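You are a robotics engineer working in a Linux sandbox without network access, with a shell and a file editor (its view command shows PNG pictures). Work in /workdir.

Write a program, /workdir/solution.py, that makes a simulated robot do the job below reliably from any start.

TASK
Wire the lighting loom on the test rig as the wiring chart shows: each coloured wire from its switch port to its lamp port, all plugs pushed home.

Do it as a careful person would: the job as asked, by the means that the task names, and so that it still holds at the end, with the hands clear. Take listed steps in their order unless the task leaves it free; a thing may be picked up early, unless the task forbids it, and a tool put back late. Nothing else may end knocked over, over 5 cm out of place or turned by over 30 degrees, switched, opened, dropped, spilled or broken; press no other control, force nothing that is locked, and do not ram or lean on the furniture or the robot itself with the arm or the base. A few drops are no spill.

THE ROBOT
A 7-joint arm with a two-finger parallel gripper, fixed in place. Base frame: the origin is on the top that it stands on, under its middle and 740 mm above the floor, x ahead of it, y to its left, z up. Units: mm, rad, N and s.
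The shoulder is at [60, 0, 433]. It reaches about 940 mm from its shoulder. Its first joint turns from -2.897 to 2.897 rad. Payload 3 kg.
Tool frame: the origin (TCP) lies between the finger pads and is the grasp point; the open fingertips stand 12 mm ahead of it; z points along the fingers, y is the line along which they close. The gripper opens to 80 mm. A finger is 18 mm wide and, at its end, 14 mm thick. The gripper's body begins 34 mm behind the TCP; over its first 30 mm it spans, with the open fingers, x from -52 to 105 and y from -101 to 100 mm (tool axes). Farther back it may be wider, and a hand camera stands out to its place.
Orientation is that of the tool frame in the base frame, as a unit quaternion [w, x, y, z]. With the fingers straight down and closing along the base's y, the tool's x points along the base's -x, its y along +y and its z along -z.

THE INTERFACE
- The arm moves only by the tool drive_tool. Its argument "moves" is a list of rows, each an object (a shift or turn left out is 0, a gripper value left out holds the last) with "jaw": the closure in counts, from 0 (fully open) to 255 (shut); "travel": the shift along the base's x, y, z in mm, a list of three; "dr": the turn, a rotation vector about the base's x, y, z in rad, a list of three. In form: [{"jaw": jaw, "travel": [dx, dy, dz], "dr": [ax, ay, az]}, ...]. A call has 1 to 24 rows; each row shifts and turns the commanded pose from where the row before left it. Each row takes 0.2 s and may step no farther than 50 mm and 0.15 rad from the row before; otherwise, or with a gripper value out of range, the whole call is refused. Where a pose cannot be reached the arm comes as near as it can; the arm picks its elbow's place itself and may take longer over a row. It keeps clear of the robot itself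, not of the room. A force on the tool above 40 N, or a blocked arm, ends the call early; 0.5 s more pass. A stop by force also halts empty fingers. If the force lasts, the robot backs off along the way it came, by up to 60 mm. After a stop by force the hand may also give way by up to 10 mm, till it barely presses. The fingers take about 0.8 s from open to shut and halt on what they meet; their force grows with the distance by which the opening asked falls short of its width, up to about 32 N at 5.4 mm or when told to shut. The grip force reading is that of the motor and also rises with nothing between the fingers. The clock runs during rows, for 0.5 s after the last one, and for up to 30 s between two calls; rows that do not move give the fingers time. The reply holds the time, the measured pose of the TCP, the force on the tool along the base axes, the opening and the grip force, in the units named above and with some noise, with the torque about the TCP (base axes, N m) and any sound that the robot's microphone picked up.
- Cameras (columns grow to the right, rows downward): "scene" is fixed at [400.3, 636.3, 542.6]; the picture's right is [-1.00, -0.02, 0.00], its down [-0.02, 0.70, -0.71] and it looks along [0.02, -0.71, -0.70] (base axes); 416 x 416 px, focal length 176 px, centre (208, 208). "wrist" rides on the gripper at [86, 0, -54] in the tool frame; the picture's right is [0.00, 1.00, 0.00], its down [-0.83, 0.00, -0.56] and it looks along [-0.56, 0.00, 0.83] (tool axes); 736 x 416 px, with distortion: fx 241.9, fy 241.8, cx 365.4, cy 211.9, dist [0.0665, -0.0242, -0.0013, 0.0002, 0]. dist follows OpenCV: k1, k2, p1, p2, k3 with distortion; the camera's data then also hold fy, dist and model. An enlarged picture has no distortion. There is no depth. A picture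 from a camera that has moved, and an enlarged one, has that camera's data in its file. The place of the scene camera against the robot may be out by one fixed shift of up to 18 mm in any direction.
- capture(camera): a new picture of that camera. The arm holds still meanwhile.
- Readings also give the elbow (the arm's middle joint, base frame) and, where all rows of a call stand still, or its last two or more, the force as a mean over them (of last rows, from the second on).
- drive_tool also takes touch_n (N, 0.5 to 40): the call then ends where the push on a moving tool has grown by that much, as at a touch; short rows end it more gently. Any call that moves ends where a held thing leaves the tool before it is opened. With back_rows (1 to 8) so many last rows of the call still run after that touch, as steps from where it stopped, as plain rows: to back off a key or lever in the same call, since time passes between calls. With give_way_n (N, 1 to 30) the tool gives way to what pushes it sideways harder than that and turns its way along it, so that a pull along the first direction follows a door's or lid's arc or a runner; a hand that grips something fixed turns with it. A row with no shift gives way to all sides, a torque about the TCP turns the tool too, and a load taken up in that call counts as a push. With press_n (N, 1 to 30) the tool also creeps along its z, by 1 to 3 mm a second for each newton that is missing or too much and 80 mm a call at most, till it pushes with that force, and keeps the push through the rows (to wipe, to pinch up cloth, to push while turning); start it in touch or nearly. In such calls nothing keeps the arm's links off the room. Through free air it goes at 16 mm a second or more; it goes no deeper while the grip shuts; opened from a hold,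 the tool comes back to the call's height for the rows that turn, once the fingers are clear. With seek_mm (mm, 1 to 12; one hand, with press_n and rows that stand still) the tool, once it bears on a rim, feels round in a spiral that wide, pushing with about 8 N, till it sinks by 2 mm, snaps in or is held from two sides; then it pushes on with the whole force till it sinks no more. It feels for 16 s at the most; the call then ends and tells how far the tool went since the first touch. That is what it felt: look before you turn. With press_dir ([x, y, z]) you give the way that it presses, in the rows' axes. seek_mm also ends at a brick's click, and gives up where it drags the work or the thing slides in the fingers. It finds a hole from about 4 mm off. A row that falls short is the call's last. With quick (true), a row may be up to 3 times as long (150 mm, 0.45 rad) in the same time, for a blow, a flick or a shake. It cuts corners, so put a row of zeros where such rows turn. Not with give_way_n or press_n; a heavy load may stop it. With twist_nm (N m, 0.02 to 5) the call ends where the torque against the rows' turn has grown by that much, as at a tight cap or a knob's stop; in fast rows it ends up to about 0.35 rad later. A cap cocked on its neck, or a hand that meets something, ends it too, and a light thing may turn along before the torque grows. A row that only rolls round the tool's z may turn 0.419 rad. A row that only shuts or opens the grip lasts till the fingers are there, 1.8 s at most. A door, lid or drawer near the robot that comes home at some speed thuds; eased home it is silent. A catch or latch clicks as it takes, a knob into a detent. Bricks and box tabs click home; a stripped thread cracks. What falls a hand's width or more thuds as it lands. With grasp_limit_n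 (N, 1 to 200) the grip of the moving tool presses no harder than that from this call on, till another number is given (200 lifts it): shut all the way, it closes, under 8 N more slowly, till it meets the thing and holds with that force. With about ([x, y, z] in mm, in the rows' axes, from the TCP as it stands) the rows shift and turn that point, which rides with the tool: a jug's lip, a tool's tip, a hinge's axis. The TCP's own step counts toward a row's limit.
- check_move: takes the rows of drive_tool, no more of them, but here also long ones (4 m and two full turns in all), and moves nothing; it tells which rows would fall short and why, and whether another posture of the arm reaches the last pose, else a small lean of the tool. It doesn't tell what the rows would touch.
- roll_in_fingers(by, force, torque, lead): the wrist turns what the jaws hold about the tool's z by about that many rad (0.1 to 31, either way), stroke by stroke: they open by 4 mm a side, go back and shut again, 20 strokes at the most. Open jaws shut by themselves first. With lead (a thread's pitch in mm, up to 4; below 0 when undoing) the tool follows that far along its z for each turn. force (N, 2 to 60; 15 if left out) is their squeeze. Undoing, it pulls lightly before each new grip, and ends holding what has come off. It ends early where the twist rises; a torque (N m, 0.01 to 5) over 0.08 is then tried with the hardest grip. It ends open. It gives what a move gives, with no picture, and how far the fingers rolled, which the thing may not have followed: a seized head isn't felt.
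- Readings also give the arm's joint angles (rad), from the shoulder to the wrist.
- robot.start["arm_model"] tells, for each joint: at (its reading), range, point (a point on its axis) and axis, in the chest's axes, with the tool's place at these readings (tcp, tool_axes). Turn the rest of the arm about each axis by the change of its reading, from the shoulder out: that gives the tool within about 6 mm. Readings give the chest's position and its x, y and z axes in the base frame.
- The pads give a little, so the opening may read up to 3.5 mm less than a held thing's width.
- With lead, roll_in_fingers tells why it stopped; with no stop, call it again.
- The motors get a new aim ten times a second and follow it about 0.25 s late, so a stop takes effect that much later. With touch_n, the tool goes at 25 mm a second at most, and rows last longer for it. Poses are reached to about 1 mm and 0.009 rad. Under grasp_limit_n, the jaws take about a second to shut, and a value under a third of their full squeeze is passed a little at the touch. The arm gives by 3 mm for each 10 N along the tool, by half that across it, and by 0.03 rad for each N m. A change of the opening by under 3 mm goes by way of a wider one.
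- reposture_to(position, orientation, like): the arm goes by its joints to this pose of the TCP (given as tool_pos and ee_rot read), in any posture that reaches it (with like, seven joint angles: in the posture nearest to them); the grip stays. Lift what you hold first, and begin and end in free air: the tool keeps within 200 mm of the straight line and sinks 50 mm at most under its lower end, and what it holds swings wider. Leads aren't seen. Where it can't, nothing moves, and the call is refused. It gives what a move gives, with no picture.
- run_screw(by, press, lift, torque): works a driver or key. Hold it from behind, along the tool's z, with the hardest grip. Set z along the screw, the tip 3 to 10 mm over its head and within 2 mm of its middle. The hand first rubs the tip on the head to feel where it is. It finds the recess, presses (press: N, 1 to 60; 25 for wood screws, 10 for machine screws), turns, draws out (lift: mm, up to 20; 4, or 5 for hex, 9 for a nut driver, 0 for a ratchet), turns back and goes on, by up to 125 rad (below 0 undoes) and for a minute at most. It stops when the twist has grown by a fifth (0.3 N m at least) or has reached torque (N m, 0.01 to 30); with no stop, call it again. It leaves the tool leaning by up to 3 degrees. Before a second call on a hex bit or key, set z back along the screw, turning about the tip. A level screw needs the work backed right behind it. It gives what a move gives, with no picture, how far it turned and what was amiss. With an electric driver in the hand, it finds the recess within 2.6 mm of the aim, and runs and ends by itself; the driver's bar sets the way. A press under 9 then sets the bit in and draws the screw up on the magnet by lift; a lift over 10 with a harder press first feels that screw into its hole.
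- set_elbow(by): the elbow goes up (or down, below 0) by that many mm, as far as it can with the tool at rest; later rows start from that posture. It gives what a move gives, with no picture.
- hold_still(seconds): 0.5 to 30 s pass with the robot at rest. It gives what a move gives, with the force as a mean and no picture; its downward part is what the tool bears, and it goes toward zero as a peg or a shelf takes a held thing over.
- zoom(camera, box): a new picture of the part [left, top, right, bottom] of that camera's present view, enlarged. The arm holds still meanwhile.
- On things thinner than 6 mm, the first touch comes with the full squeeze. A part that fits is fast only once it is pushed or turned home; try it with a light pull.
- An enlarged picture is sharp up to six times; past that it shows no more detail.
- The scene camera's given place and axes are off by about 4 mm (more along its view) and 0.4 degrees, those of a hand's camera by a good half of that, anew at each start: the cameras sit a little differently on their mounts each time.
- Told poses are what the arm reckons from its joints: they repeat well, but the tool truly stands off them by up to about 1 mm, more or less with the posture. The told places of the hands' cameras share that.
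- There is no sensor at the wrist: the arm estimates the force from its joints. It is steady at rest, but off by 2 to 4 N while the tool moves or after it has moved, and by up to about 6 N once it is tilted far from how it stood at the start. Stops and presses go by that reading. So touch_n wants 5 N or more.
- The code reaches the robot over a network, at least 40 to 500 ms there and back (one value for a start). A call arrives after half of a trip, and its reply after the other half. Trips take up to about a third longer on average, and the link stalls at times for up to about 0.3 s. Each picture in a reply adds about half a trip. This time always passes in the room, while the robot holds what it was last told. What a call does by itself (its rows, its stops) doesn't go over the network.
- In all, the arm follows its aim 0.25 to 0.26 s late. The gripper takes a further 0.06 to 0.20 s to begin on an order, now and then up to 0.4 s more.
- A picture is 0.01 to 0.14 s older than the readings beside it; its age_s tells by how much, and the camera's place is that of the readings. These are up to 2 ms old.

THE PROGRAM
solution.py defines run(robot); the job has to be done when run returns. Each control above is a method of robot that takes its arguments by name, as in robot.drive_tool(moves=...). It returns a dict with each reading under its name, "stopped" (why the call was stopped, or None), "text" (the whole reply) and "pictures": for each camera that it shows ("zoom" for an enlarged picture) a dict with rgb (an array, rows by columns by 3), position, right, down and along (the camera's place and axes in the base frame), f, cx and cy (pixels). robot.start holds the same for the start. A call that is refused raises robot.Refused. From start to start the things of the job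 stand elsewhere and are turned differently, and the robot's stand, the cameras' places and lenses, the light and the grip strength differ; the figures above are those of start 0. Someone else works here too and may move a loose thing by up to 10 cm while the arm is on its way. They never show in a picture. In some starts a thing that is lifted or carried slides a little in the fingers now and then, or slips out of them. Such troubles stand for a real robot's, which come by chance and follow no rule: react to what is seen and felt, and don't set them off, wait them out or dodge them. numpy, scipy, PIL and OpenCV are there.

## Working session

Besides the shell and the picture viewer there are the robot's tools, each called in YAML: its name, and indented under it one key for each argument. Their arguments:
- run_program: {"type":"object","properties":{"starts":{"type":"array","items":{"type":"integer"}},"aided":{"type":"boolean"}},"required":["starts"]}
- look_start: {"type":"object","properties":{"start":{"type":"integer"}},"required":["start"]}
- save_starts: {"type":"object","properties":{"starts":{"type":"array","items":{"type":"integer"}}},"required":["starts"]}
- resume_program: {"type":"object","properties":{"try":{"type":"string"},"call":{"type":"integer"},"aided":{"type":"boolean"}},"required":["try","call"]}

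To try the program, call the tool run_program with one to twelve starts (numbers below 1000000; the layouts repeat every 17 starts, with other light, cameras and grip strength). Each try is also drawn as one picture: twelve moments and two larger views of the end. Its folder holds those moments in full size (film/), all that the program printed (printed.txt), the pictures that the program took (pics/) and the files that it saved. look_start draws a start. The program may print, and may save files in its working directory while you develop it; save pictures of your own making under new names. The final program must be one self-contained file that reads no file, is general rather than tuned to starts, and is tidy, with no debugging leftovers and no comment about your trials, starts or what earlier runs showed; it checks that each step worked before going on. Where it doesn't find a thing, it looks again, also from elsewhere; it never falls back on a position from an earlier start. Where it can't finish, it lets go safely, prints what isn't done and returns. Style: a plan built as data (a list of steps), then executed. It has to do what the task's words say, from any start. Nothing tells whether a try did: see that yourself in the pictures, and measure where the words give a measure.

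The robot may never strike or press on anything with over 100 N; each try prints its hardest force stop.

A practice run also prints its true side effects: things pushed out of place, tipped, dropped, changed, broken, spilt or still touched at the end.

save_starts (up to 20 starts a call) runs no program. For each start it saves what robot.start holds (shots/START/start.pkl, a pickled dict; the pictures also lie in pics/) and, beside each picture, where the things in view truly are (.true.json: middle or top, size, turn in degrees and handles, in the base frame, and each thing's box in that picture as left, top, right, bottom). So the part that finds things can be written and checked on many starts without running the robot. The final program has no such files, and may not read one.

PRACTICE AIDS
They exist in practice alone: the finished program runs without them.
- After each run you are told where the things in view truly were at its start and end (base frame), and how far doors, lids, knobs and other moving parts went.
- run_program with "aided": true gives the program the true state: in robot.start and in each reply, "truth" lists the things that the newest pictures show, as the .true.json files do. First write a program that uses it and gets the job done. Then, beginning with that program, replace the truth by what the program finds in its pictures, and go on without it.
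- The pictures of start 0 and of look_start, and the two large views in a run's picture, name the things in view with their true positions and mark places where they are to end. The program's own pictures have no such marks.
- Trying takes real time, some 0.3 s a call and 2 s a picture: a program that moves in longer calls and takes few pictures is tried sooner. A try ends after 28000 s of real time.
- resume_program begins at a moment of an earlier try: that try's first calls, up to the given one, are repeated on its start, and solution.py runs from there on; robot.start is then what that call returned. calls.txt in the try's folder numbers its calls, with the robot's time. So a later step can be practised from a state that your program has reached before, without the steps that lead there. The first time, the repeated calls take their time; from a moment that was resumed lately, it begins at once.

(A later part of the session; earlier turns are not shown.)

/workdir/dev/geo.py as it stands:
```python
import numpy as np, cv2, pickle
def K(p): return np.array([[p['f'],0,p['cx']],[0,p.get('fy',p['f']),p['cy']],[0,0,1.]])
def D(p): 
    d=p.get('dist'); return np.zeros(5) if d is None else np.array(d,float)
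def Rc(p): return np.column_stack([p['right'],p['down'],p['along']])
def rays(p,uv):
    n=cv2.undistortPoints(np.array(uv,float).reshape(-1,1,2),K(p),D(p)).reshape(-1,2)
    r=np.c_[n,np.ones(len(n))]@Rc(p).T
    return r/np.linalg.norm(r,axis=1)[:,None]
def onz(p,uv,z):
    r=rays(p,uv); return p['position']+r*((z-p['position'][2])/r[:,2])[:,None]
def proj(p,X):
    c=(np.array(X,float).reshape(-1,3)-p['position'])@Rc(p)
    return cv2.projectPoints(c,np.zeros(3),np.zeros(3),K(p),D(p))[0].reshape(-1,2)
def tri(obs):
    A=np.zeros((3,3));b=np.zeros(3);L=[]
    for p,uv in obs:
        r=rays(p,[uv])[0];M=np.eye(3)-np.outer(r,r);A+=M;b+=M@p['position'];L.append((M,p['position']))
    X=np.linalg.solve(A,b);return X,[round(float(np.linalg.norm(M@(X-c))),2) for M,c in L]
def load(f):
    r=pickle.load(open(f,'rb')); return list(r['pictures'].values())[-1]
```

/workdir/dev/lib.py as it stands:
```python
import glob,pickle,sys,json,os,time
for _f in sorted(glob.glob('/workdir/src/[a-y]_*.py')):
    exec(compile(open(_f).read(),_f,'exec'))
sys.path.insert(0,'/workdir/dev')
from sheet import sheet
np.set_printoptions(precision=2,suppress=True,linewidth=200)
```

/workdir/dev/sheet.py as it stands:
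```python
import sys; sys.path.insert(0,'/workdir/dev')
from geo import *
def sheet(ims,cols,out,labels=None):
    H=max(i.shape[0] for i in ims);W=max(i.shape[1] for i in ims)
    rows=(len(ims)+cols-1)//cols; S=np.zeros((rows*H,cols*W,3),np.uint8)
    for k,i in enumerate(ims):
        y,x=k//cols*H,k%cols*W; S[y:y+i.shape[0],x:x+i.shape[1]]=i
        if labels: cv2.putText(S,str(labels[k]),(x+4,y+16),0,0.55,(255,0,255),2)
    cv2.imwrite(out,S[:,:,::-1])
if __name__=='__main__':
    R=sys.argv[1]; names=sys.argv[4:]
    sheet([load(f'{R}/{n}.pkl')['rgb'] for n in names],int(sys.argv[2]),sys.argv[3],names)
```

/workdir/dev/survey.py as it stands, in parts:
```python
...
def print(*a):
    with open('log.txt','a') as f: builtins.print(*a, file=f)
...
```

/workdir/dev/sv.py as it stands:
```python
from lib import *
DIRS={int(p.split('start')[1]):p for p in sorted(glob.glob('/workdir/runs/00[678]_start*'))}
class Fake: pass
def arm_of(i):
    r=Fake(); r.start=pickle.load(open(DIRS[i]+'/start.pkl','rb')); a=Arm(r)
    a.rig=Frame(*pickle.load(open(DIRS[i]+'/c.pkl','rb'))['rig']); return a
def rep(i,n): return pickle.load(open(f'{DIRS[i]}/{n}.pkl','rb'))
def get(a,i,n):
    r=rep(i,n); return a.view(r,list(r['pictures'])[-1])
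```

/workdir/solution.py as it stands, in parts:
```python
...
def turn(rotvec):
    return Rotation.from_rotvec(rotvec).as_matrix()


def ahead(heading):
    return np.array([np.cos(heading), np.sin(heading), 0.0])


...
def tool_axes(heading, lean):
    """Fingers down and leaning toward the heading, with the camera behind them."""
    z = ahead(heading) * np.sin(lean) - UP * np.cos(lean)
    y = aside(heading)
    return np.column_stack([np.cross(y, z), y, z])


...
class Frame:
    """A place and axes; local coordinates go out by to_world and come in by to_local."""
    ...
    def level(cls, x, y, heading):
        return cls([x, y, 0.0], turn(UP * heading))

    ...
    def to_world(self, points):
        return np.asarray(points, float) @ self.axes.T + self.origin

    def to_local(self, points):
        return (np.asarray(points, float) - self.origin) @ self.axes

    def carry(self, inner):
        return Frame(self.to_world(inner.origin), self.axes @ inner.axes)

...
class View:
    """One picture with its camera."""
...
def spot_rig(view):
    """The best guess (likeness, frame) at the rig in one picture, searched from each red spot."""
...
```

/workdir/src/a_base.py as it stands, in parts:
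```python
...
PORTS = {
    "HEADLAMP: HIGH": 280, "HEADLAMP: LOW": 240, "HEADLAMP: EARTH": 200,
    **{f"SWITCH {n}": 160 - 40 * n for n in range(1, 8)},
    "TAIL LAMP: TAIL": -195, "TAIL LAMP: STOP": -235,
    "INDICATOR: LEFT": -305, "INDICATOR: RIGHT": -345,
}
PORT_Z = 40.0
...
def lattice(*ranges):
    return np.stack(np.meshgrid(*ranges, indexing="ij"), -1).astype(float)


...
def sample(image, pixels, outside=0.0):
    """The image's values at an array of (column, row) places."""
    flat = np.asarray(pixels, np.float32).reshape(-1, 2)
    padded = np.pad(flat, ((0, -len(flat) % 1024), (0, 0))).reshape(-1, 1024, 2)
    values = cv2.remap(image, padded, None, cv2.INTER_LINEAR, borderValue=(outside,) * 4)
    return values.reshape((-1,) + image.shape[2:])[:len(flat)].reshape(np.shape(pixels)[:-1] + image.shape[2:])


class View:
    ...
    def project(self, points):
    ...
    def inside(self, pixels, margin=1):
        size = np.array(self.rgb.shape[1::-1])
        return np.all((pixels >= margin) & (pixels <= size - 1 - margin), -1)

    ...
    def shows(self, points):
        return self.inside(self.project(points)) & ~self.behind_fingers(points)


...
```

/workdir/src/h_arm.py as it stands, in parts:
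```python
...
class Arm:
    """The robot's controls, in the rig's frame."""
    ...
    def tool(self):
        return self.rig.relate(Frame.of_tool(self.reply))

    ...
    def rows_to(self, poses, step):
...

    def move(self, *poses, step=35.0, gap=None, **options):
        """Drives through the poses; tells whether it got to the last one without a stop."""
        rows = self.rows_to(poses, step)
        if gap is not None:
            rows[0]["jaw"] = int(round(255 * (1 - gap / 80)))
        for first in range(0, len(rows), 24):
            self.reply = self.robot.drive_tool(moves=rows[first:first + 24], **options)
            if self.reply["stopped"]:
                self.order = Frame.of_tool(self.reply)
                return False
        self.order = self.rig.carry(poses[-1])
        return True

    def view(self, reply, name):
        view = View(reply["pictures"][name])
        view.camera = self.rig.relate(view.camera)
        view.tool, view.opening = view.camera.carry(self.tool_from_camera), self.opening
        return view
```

```bash
cd /workdir && cat > dev/t4.py <<'EOF'
from sv import *
for i in [0,7]:
    a=arm_of(i)
    ims=[get(a,i,n).rgb.astype(np.uint8) for n in ['o','t0','t1','p1','pz1','pz2']]
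    print([x.shape for x in ims])
    sheet(ims,2,f'/workdir/pics/s{i}.png',['o','t0','t1','p1','pz1','pz2'])
r=rep(0,'pz1'); print({k:(v if k not in('pictures','truth') else '...') for k,v in r.items()}); print({k:(v if k!='rgb' else v.shape) for k,v in r['pictures']['zoom'].items()})
EOF
cd dev && python3 t4.py; cd ..; python3 dev/sheet.py runs/004_start0 3 pics/s4.png prez down shut lift front front2 frontw in after
```

```text
[(416, 736, 3), (416, 736, 3), (416, 736, 3), (416, 736, 3), (416, 736, 3), (416, 736, 3)]
[(416, 736, 3), (416, 736, 3), (416, 736, 3), (416, 736, 3), (416, 736, 3), (416, 736, 3)]
{'stopped': None, 'text': '2.22 times; it has an f, cx and cy of its own', '2.22 times; it has an f, cx and cy of its own': '', 'truth': '...', 'pictures': '...', 'last': {'stopped': None, 'text': "t: 20.2\ntool_pos: [517.7, 169.5, 130.2]\nee_rot: [0.163, 0.363, 0.916, -0.061]\nft_force: [-1.9, 0.2, -0.1]\nft_torque: [0.21, -0.07, -0.08]\nopening: 80.0\nfinger_force: 0.1\njoint angles: [1.255, 0.646, -0.688, 2.457, 0.431, 0.113, 1.014]\nelbow: [184.1, 212.9, 646.8]\njoints allow a turn about the tool's z of: [1.571, -5.76]\nchest position: [0.1, 0.1, 433.1]\nchest axes: [[1.0, 0.0, 0.0], [0.0, 1.0, 0.0], [0.0, 0.0, 1.0]]", 't': 20.2, 'tool_pos': [517.7, 169.5, 130.2], 'ee_rot': [0.163, 0.363, 0.916, -0.061], 'ft_force': [-1.9, 0.2, -0.1], 'ft_torque': [0.21, -0.07, -0.08], 'opening': 80.0, 'finger_force': 0.1, 'joint angles': [1.255, 0.646, -0.688, 2.457, 0.431, 0.113, 1.014], 'elbow': [184.1, 212.9, 646.8], "joints allow a turn about the tool's z of": [1.571, -5.76], 'chest position': [0.1, 0.1, 433.1], 'chest axes': [[1.0, 0.0, 0.0], [0.0, 1.0, 0.0], [0.0, 0.0, 1.0]], 'truth': [{'name': 'blue wire', 'centre': [653.0, 375.0, 2.0], 'corners': [[579.0, 431.0, 2.0],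 [562.0, 405.0, 2.0], [739.0, 308.0, 6.0], [758.0, 345.0, 6.0]], 'top_z': 6.0}, {'name': 'blue bullet plug', 'centre': [781.0, 334.0, 6.0], 'size': [11.0, 11.0, 45.0], 'yaw': -117.0, 'tilt': 90, 'foot_top_z': [0.0, 11.0]}, {'name': 'blue bullet plug', 'centre': [762.0, 296.0, 6.0], 'size': [11.0, 11.0, 45.0], 'yaw': -117.0, 'tilt': 90, 'foot_top_z': [0.0, 11.0]}, {'name': 'black wire', 'centre': [591.0, 307.0, 2.0], 'corners': [[537.0, 382.0, 2.0], [514.0, 358.0, 2.0], [654.0, 217.0, 6.0], [683.0, 248.0, 6.0]], 'top_z': 6.0}, {'name': 'black bullet plug', 'centre': [701.0, 230.0, 6.0], 'size': [11.0, 11.0, 45.0], 'yaw': -134.0, 'tilt': 90, 'foot_top_z': [0.0, 11.0]}, {'name': 'black bullet plug', 'centre': [672.0, 200.0, 6.0], 'size': [11.0, 11.0, 45.0], 'yaw': -134.0, 'tilt': 90, 'foot_top_z': [0.0, 11.0]}, {'name': 'white wire', 'centre': [517.0, 280.0, 2.0], 'corners': [[459.0, 353.0, 2.0], [550.0, 176.0, 6.0], [587.0, 196.0, 6.0], [489.0, 368.0, 2.0]], 'top_z': 6.0}, {'name': 'white bullet plug', 'centre': [599.0, 173.0, 6.0], 'size': [11.0, 11.0, 45.0], 'yaw': -152.0, 'tilt': 90, 'foot_top_z': [0.0, 11.0]}, {'name': 'white bullet plug', 'centre': [562.0, 153.0, 6.0], 'size': [11.0, 11.0, 45.0], 'yaw': -152.0, 'tilt': 90, 'foot_top_z': [0.0, 11.0]}, {'name': 'yellow wire', 'centre': [445.0, 197.0, 2.0], 'corners': [[372.0, 253.0, 2.0], [502.0, 105.0, 6.0], [533.0, 133.0, 6.0], [399.0, 274.0, 2.0]], 'top_z': 6.0}, {'name': 'yellow bullet plug', 'centre': [551.0, 114.0, 6.0], 'size': [11.0, 11.0, 45.0], 'yaw': -137.0, 'tilt': 90, 'foot_top_z': [0.0, 11.0]}, {'name': 'yellow bullet plug', 'centre': [520.0, 86.0, 6.0], 'size': [11.0, 11.0, 45.0], 'yaw': -137.0, 'tilt': 90, 'foot_top_z': [0.0, 11.0]}, {'name': 'green wire', 'centre': [344.0, 152.0, 2.0], 'corners': [[280.0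, 218.0, 2.0], [260.0, 191.0, 2.0], [420.0, 72.0, 6.0], [444.0, 106.0, 6.0]], 'top_z': 6.0}, {'name': 'green bullet plug', 'centre': [465.0, 91.0, 6.0], 'size': [11.0, 11.0, 45.0], 'yaw': -125.0, 'tilt': 90, 'foot_top_z': [0.0, 11.0]}, {'name': 'green bullet plug', 'centre': [440.0, 57.0, 6.0], 'size': [11.0, 11.0, 45.0], 'yaw': -125.0, 'tilt': 90, 'foot_top_z': [0.0, 11.0]}, {'name': 'red wire', 'centre': [319.0, 69.0, 3.0], 'corners': [[258.0, 139.0, 2.0], [236.0, 116.0, 4.0], [387.0, -16.0, 6.0], [415.0, 14.0, 6.0]], 'top_z': 6.0}]}, 'rig': (array([599.01,  66.36,   0.  ]), array([[ 0.73,  0.69,  0.  ],
       [-0.69,  0.73,  0.  ],
       [ 0.  ,  0.  ,  1.  ]]))}
{'position': array([446.6, 238.2, 152.1]), 'right': array([0.69, 0.73, 0.  ]), 'down': array([ 0.42, -0.4 ,  0.81]), 'along': array([ 0.59, -0.55, -0.59]), 'f': 536.2, 'cx': 362.7, 'cy': 114.5, 'age_s': 0.043, 'rgb': (416, 736, 3)}
```

View /workdir/pics/s7.png

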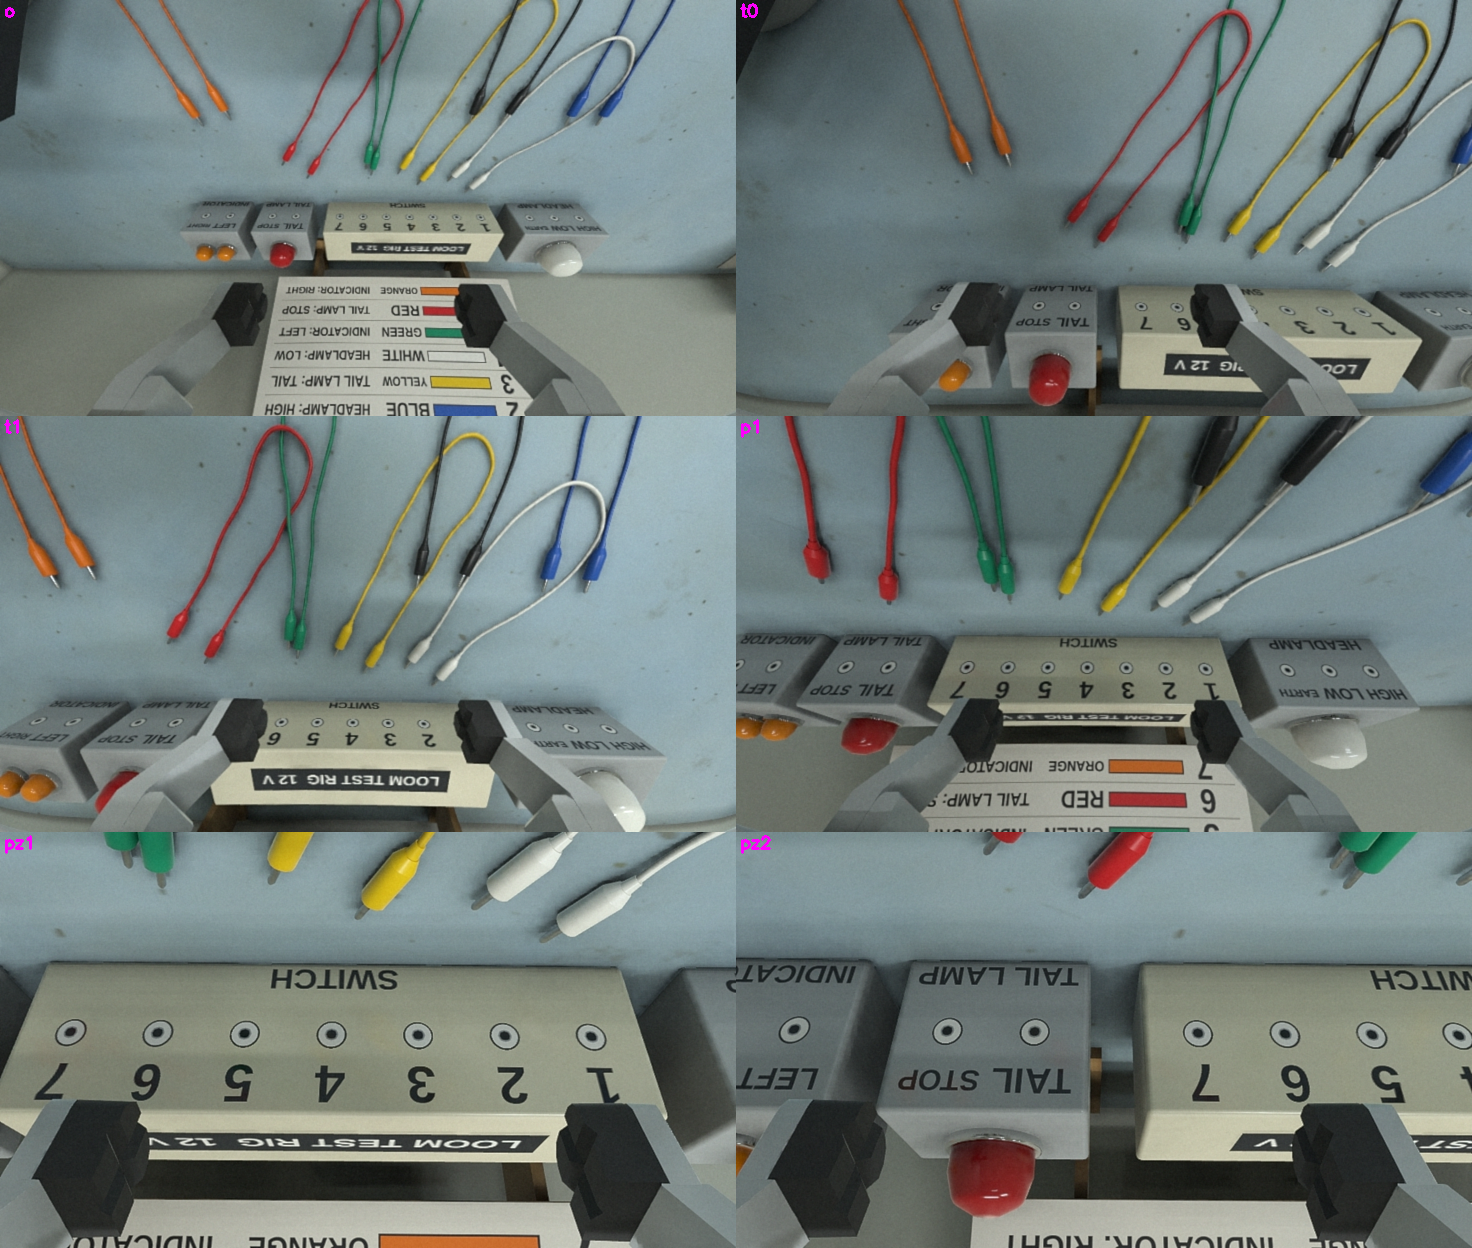

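View /workdir/pics/s4.png

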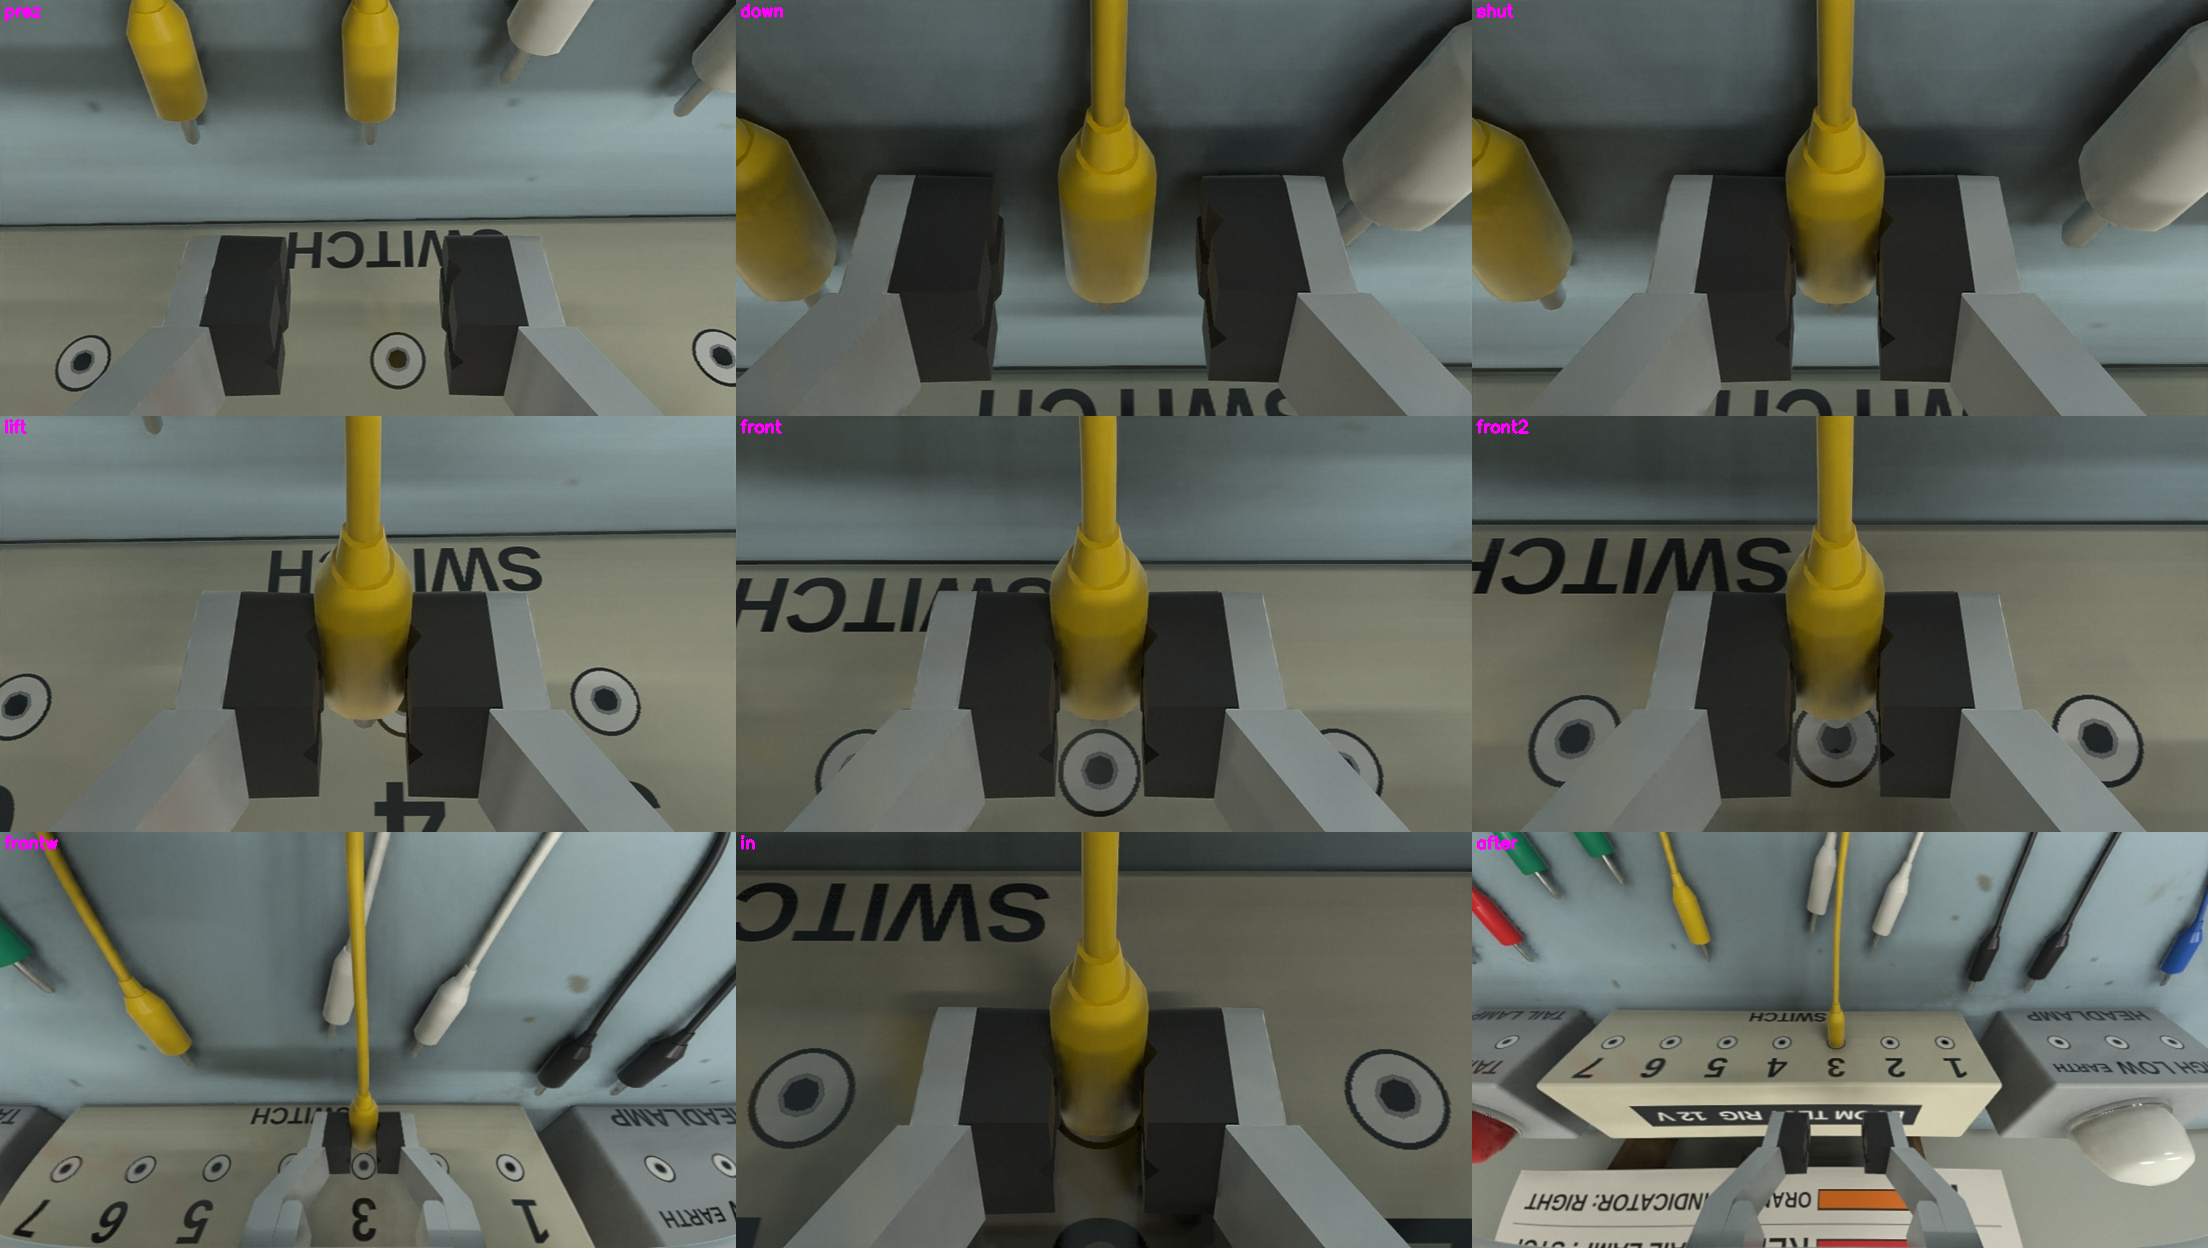

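```bash
cd /workdir && cat > src/c_ports.py <<'EOF'
def port_pattern(scale):
    """A port as seen from the front: hole, chamfer, bright ring, dark outline, panel."""
    reach = np.arange(-7.5, 7.6, scale)
    radius = np.linalg.norm(lattice(reach, reach), axis=-1)
    shade = np.interp(radius, [2.0, 2.4, 3.0, 3.4, 5.7, 6.1, 6.5, 6.9], [0.15, 0.55, 0.55, 1, 1, 0.2, 0.2, 0.8])
    return cv2.GaussianBlur(shade.astype(np.float32), (0, 0), 0.3 / scale)


def peak(scores):
    """The place of the highest score, to a fraction of a cell."""
    index = np.array(np.unravel_index(scores.argmax(), scores.shape))
    place = index.astype(float)
    for axis, step in enumerate(np.eye(scores.ndim, dtype=int)):
        if 0 < index[axis] < scores.shape[axis] - 1:
            low, top, high = (scores[tuple(index + k * step)] for k in (-1, 0, 1))
            place[axis] += 0.5 * (high - low) / (2 * top - low - high + 1e-9)
    return place


def port_scores(view, place, reach, scale=0.25):
    """How much the panel looks like an empty port, on a grid round the place."""
    span = np.arange(-reach - 7.5, reach + 7.6, scale)
    patch = sample(view.rgb.mean(-1), view.project(place + lattice([0], span, span)[0]))
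    return cv2.matchTemplate(patch, port_pattern(scale), cv2.TM_CCOEFF_NORMED)


def find_port(view, place, reach, scale=0.25):
    """Where an empty port near the place shows on the panel, or None."""
    scores = port_scores(view, place, reach, scale)
    found = place + np.r_[0, peak(scores) * scale - reach]
    rim = found + lattice([0], [-4, 4], [-4, 4])
    return found if scores.max() > 0.62 and view.shows(rim).all() else None


def find_ports(view, reach):
    """The pixels of the empty ports that the picture shows large enough, by name."""
    pixels = {}
    for name, y in PORTS.items():
        place = np.array([0, y, PORT_Z])
        cross = view.project(place + [[0, 0, 0], [0, 1, 0], [0, 0, 1]])
        if view.inside(cross).all() and np.linalg.svd(cross[1:] - cross[0])[1][1] > 0.7:
            found = find_port(view, place, reach)
            if found is not None:
                pixels[name] = view.project(found)
    return pixels


EOF
cat > dev/t5.py <<'EOF'
from sv import *
for i in [0,1,5,11]:
    a=arm_of(i)
    for n in ['t0','t1','t2','p0','pz0','p1','pz1','p2','pz2']:
        v=get(a,i,n); out=[]
        for name,px in find_ports(v,16).items():
            pl=np.array([0,PORTS[name],40.]); f=find_port(v,pl,16); out.append(f"{PORTS[name]}:{f[1]-pl[1]:.1f},{f[2]-40:.1f}({port_scores(v,pl,16).max():.2f})")
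        print(i,n,' '.join(out))
EOF
cd dev && python3 t5.py
```

```text
0 t0 
0 t1 
0 t2 
0 p0 280:2.7,3.5(0.85) 240:4.2,3.0(0.85) 200:5.4,2.4(0.83) 120:6.6,1.4(0.89) 80:6.6,0.8(0.88) 40:6.3,0.2(0.90) 0:5.6,-0.4(0.90) -40:4.5,-1.0(0.87)
0 pz0 280:2.7,3.5(0.94) 240:4.2,3.0(0.94) 200:5.4,2.4(0.92) 120:6.6,1.4(0.95) 80:6.7,0.8(0.96) 40:6.3,0.2(0.94)
0 p1 280:-1.6,3.4(0.83) 240:0.6,2.8(0.85) 200:2.4,2.3(0.84) 120:5.0,1.2(0.88) 80:5.7,0.6(0.90) 40:6.1,0.1(0.88) 0:6.1,-0.5(0.90) -40:5.8,-1.1(0.90) -80:5.0,-1.6(0.89) -120:3.9,-2.2(0.88) -195:0.7,-3.4(0.79) -235:-1.5,-4.0(0.76)
0 pz1 120:4.9,1.3(0.96) 80:5.6,0.7(0.95) 40:6.0,0.1(0.95) 0:6.1,-0.5(0.94) -40:5.8,-1.0(0.93) -80:5.0,-1.6(0.90) -120:3.9,-2.2(0.90)
0 p2 80:4.9,0.6(0.87) 40:5.9,-0.0(0.89) 0:6.7,-0.5(0.89) -40:7.1,-1.0(0.89) -80:7.2,-1.7(0.89) -120:6.8,-2.2(0.90) -195:5.2,-3.4(0.81) -235:3.7,-4.0(0.80) -305:0.2,-5.2(0.78) -345:-2.4,-5.8(0.75)
0 pz2 0:6.6,-0.4(0.92) -40:7.1,-1.0(0.94) -80:7.1,-1.6(0.93) -120:6.8,-2.2(0.91) -195:5.1,-3.3(0.80) -235:3.7,-3.9(0.77) -305:0.1,-5.1(0.74)
1 t0 
1 t1 
1 t2 
1 p0 280:-6.6,-4.6(0.83) 240:-7.9,-4.1(0.82) 200:-9.0,-3.6(0.84) 120:-9.7,-2.7(0.90) 80:-9.4,-2.3(0.90) 40:-8.7,-1.9(0.91) 0:-7.5,-1.4(0.90) -40:-6.0,-1.0(0.87)
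1 pz0 280:-6.6,-4.5(0.76) 240:-8.1,-4.0(0.79) 200:-9.1,-3.6(0.83) 120:-9.7,-2.6(0.92) 80:-9.4,-2.2(0.93)
1 p1 280:-0.3,-4.4(0.79) 240:-2.9,-3.9(0.79) 200:-5.1,-3.5(0.83) 120:-8.0,-2.5(0.92) 80:-8.8,-2.1(0.90) 40:-9.2,-1.6(0.90) 0:-9.0,-1.2(0.91) -40:-8.4,-0.7(0.91) -80:-7.5,-0.3(0.90) -120:-6.1,0.2(0.89) -195:-2.3,0.9(0.87) -235:0.2,1.3(0.86)
1 pz1 120:-7.7,-2.4(0.90) 80:-8.5,-2.0(0.90) 40:-8.9,-1.5(0.91) 0:-8.7,-1.1(0.93) -40:-8.2,-0.7(0.95) -80:-7.2,-0.3(0.95) -120:-5.8,0.2(0.93)
1 p2 80:-6.8,-1.4(0.88) 40:-8.3,-1.0(0.90) 0:-9.2,-0.5(0.91) -40:-9.7,-0.1(0.90) -80:-9.8,0.3(0.91) -120:-9.4,0.9(0.91) -195:-7.6,1.7(0.87) -235:-6.0,2.0(0.85) -305:-2.3,2.7(0.85) -345:0.3,3.2(0.84)
1 pz2 0:-9.1,-0.5(0.91) -40:-9.6,-0.0(0.93) -80:-9.7,0.4(0.94) -120:-9.4,0.8(0.94) -195:-7.5,1.6(0.91) -235:-5.9,2.0(0.90) -305:-2.2,2.7(0.88)
5 t0 
5 t1 
5 t2 
5 p0 280:-5.0,-4.1(0.73) 240:-6.2,-3.4(0.73) 200:-7.0,-2.8(0.75) 120:-7.6,-1.6(0.84) 80:-7.4,-1.0(0.84) 40:-7.0,-0.4(0.83) 0:-6.2,0.1(0.84) -40:-5.2,0.7(0.83)
5 pz0 280:-5.1,-2.9(0.81) 240:-6.1,-2.3(0.83) 200:-6.8,-1.8(0.85) 120:-7.2,-0.7(0.94) 80:-7.0,-0.1(0.94)
5 p1 280:-1.7,-3.0(0.72) 240:-3.3,-2.6(0.72) 200:-4.7,-2.0(0.75) 120:-6.3,-0.9(0.85) 80:-6.7,-0.4(0.84) 40:-6.8,0.2(0.85) 0:-6.6,0.7(0.86) -40:-6.1,1.2(0.85) -80:-5.3,1.7(0.85) -120:-4.3,2.1(0.83) -195:-1.5,3.1(0.75) -235:0.4,3.5(0.76)
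5 pz1 120:-6.0,-0.9(0.93) 80:-6.5,-0.4(0.93) 40:-6.6,0.1(0.93) 0:-6.5,0.6(0.95) -40:-6.0,1.1(0.95) -80:-5.2,1.6(0.95) -120:-4.2,2.1(0.95)
5 p2 80:-6.2,-0.9(0.83) 40:-7.1,-0.3(0.84) 0:-7.6,0.2(0.84) -40:-7.7,0.8(0.84) -80:-7.6,1.3(0.85) -120:-7.2,1.9(0.85) -195:-5.6,2.9(0.72) -235:-4.4,3.4(0.73) -305:-1.5,4.3(0.74) -345:0.4,4.8(0.74)
5 pz2 0:-7.7,0.3(0.94) -40:-7.9,0.8(0.94) -80:-7.7,1.4(0.95) -120:-7.3,1.9(0.95) -195:-5.7,2.9(0.89) -235:-4.4,3.4(0.88) -305:-1.5,4.3(0.89)
11 t0 
11 t1 
11 t2 
11 p0 280:-4.6,1.4(0.87) 240:-4.0,1.6(0.87) 200:-3.4,1.8(0.88) 120:-1.8,2.1(0.90) 80:-1.0,2.3(0.91) 40:-0.2,2.5(0.89) 0:0.8,2.7(0.90) -40:1.8,2.8(0.90)
11 pz0 280:-4.5,1.5(0.92) 240:-3.9,1.6(0.91) 200:-3.3,1.8(0.92) 120:-1.7,2.1(0.94) 80:-0.9,2.3(0.94) 40:-0.0,2.5(0.89)
11 p1 280:-7.2,0.8(0.87) 240:-6.8,1.0(0.88) 200:-6.3,1.2(0.87) 120:-5.1,1.6(0.91) 80:-4.5,1.8(0.92) 40:-3.8,2.0(0.91) 0:-3.0,2.2(0.91) -40:-2.1,2.4(0.88) -80:-1.3,2.5(0.91) -120:-0.3,2.7(0.89) -195:1.7,3.0(0.88) -235:2.8,3.2(0.89)
11 pz1 120:-5.1,1.7(0.94) 80:-4.5,1.8(0.94) 40:-3.8,2.0(0.93) 0:-3.0,2.2(0.94) -40:-2.1,2.4(0.92) -80:-1.2,2.5(0.95) -120:-0.3,2.7(0.94)
11 p2 80:-7.7,1.0(0.92) 40:-7.2,1.2(0.91) 0:-6.5,1.5(0.91) -40:-5.8,1.6(0.91) -80:-5.1,1.9(0.91) -120:-4.2,2.1(0.91) -195:-2.4,2.4(0.86) -235:-1.5,2.7(0.86) -305:0.4,3.0(0.87) -345:1.5,3.2(0.86)
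11 pz2 0:-6.5,1.6(0.94) -40:-5.8,1.8(0.95) -80:-5.0,2.0(0.95) -120:-4.2,2.1(0.93) -195:-2.4,2.5(0.91) -235:-1.4,2.7(0.91) -305:0.5,3.0(0.92)
```

```bash
cd /workdir && cat >> src/c_ports.py <<'EOF'
def fit_ports(sightings, free_mount):
    """The corrections to the rig's frame and to the camera's mount that best explain the ports seen."""
    cameras = [view.camera for view, _ in sightings]

    def corrections(x):
        return Frame.level(x[0], x[1], x[2] / 300), Frame(x[3:6], turn(x[6:9] / 500))

    def misfit(x):
        rig, mount = corrections(x)
        terms = [x[3:] * (0.4 if free_mount else 100.0)]
        for (view, pixels), camera in zip(sightings, cameras):
            view.camera = camera.carry(mount)
            places = rig.to_world([[0, PORTS[name], PORT_Z] for name in pixels])
            per_pixel = view.camera.to_local(places)[:, 2:] / view.focal
            terms.append(((view.project(places) - list(pixels.values())) * per_pixel).ravel() / 0.5)
            view.camera = camera
        return np.concatenate(terms)

    fit = least_squares(misfit, np.zeros(9), loss="soft_l1")
    return (*corrections(fit.x), 0.5 * np.median(np.abs(fit.fun[6:])))


EOF
sed -i '1i # ---------------------------------------------------------------- the ports\n' src/c_ports.py
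python3 - <<'EOF'
import re
p='/workdir/src/h_arm.py'; s=open(p).read()
s=s.replace('''    def move(self, *poses, step=35.0, gap=None, **options):''','''    def move(self, *poses, step=35.0, gap=None, rest=0, **options):''').replace('''        rows = self.rows_to(poses, step)
''','''        rows = self.rows_to(poses, step) + [{"travel": [0, 0, 0]} for _ in range(rest)]
''')
open(p,'w').write(s)
EOF
cat > dev/survey2.py <<'EOF'
import pickle, builtins
def print(*a):
    with open('log.txt','a') as f: builtins.print(*a, file=f)
def run(robot):
    arm = Arm(robot); pickle.dump(robot.start, open('start.pkl','wb'))
    def snap(n, box=None):
        r = robot.capture(camera='wrist') if box is None else robot.zoom(camera='wrist', box=box)
        r['last'] = {k: v for k, v in arm.reply.items() if k != 'pictures'}; r['rig'] = (arm.rig.origin, arm.rig.axes)
        pickle.dump(r, open(n + '.pkl', 'wb')); return arm.view(r, 'wrist' if box is None else 'zoom')
    def go(p, h, lean, roll=0, **k):
        pose = Frame(p, turn(ahead(h)*roll)@tool_axes(h, lean))
        ok = arm.move(pose, rest=2, **k); print(p, h, lean, roll, ok, arm.reply['stopped'], (arm.tool.origin - p).round(1), Rotation.from_matrix(arm.tool.axes@pose.axes.T).as_rotvec().round(3), arm.reply['joint angles'], arm.rig.to_local(arm.reply['elbow']).round())
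    s, arm.rig = max([spot_rig(View(robot.start['pictures']['scene'])), spot_rig(arm.view(robot.start, 'wrist'))], key=lambda g: g[0])
    t = arm.tool; print('start', t.origin)
    arm.move(Frame([t.origin[0], t.origin[1], 430], t.axes))
    go([-200, -70, 430], 0, 0.0)
    go([-200, -70, 300], 0, 0.15)
    s, f = spot_rig(snap('o')); print(s, f.origin); arm.rig = arm.rig.carry(f)
    go([-130, 0, 130], 0, 0.35)
    v = snap('w'); f, m, e = fit_ports([(v, find_ports(v, 16))], False); print(f.origin, e); arm.rig = arm.rig.carry(f)
    for i, (p, h, lean, roll) in enumerate([((-130,0,130),0,.35,0),((-110,220,120),0,.35,0),((-90,60,120),-.6,.35,0),((-40,0,120),0,-0.05,0),((-90,-60,120),.6,.35,0),((-110,-230,130),0,.25,0),((-70,0,100),0,.55,0),((-100,0,130),0,.3,.4),((-100,0,130),0,.3,-.4)]):
        go(np.array(p,float), h, lean, roll); snap(f'k{i}'); snap(f'kz{i}', [200, 160, 536, 350])
    go([-220, -20, 360], 0, 0.4); snap('c')
    go([-230, 0, 150], 0, -0.3)
    for g in (80, 24, 11, 0):
        arm.move(arm.aim, gap=g, rest=5); snap(f'f{g}', [200, 200, 536, 390])
    for name,p,h,lean,roll in [('RIGHT',(-20,-345,50),0,0,0),('RIGHT',(-50,-345,50),0,0,0),('RIGHT',(-50,-345,50),0,.1,0),('RIGHT',(-50,-345,50),0,.2,0),('RIGHT',(-50,-345,50),0,.2,-.3),('pick',(-80,-340,14),0,0,0),('pick',(-80,-340,14),0,.2,0),('pick',(-150,-340,14),0,.2,0)]:
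        pose = Frame(p, turn(ahead(h)*roll)@tool_axes(h, lean))
        print(name,p,lean,roll, robot.check_move(moves=arm.rows_to([pose],35))['text'])
EOF
cat src/[a-y]_*.py dev/survey2.py > solution.py
```

```text
(no output)
```

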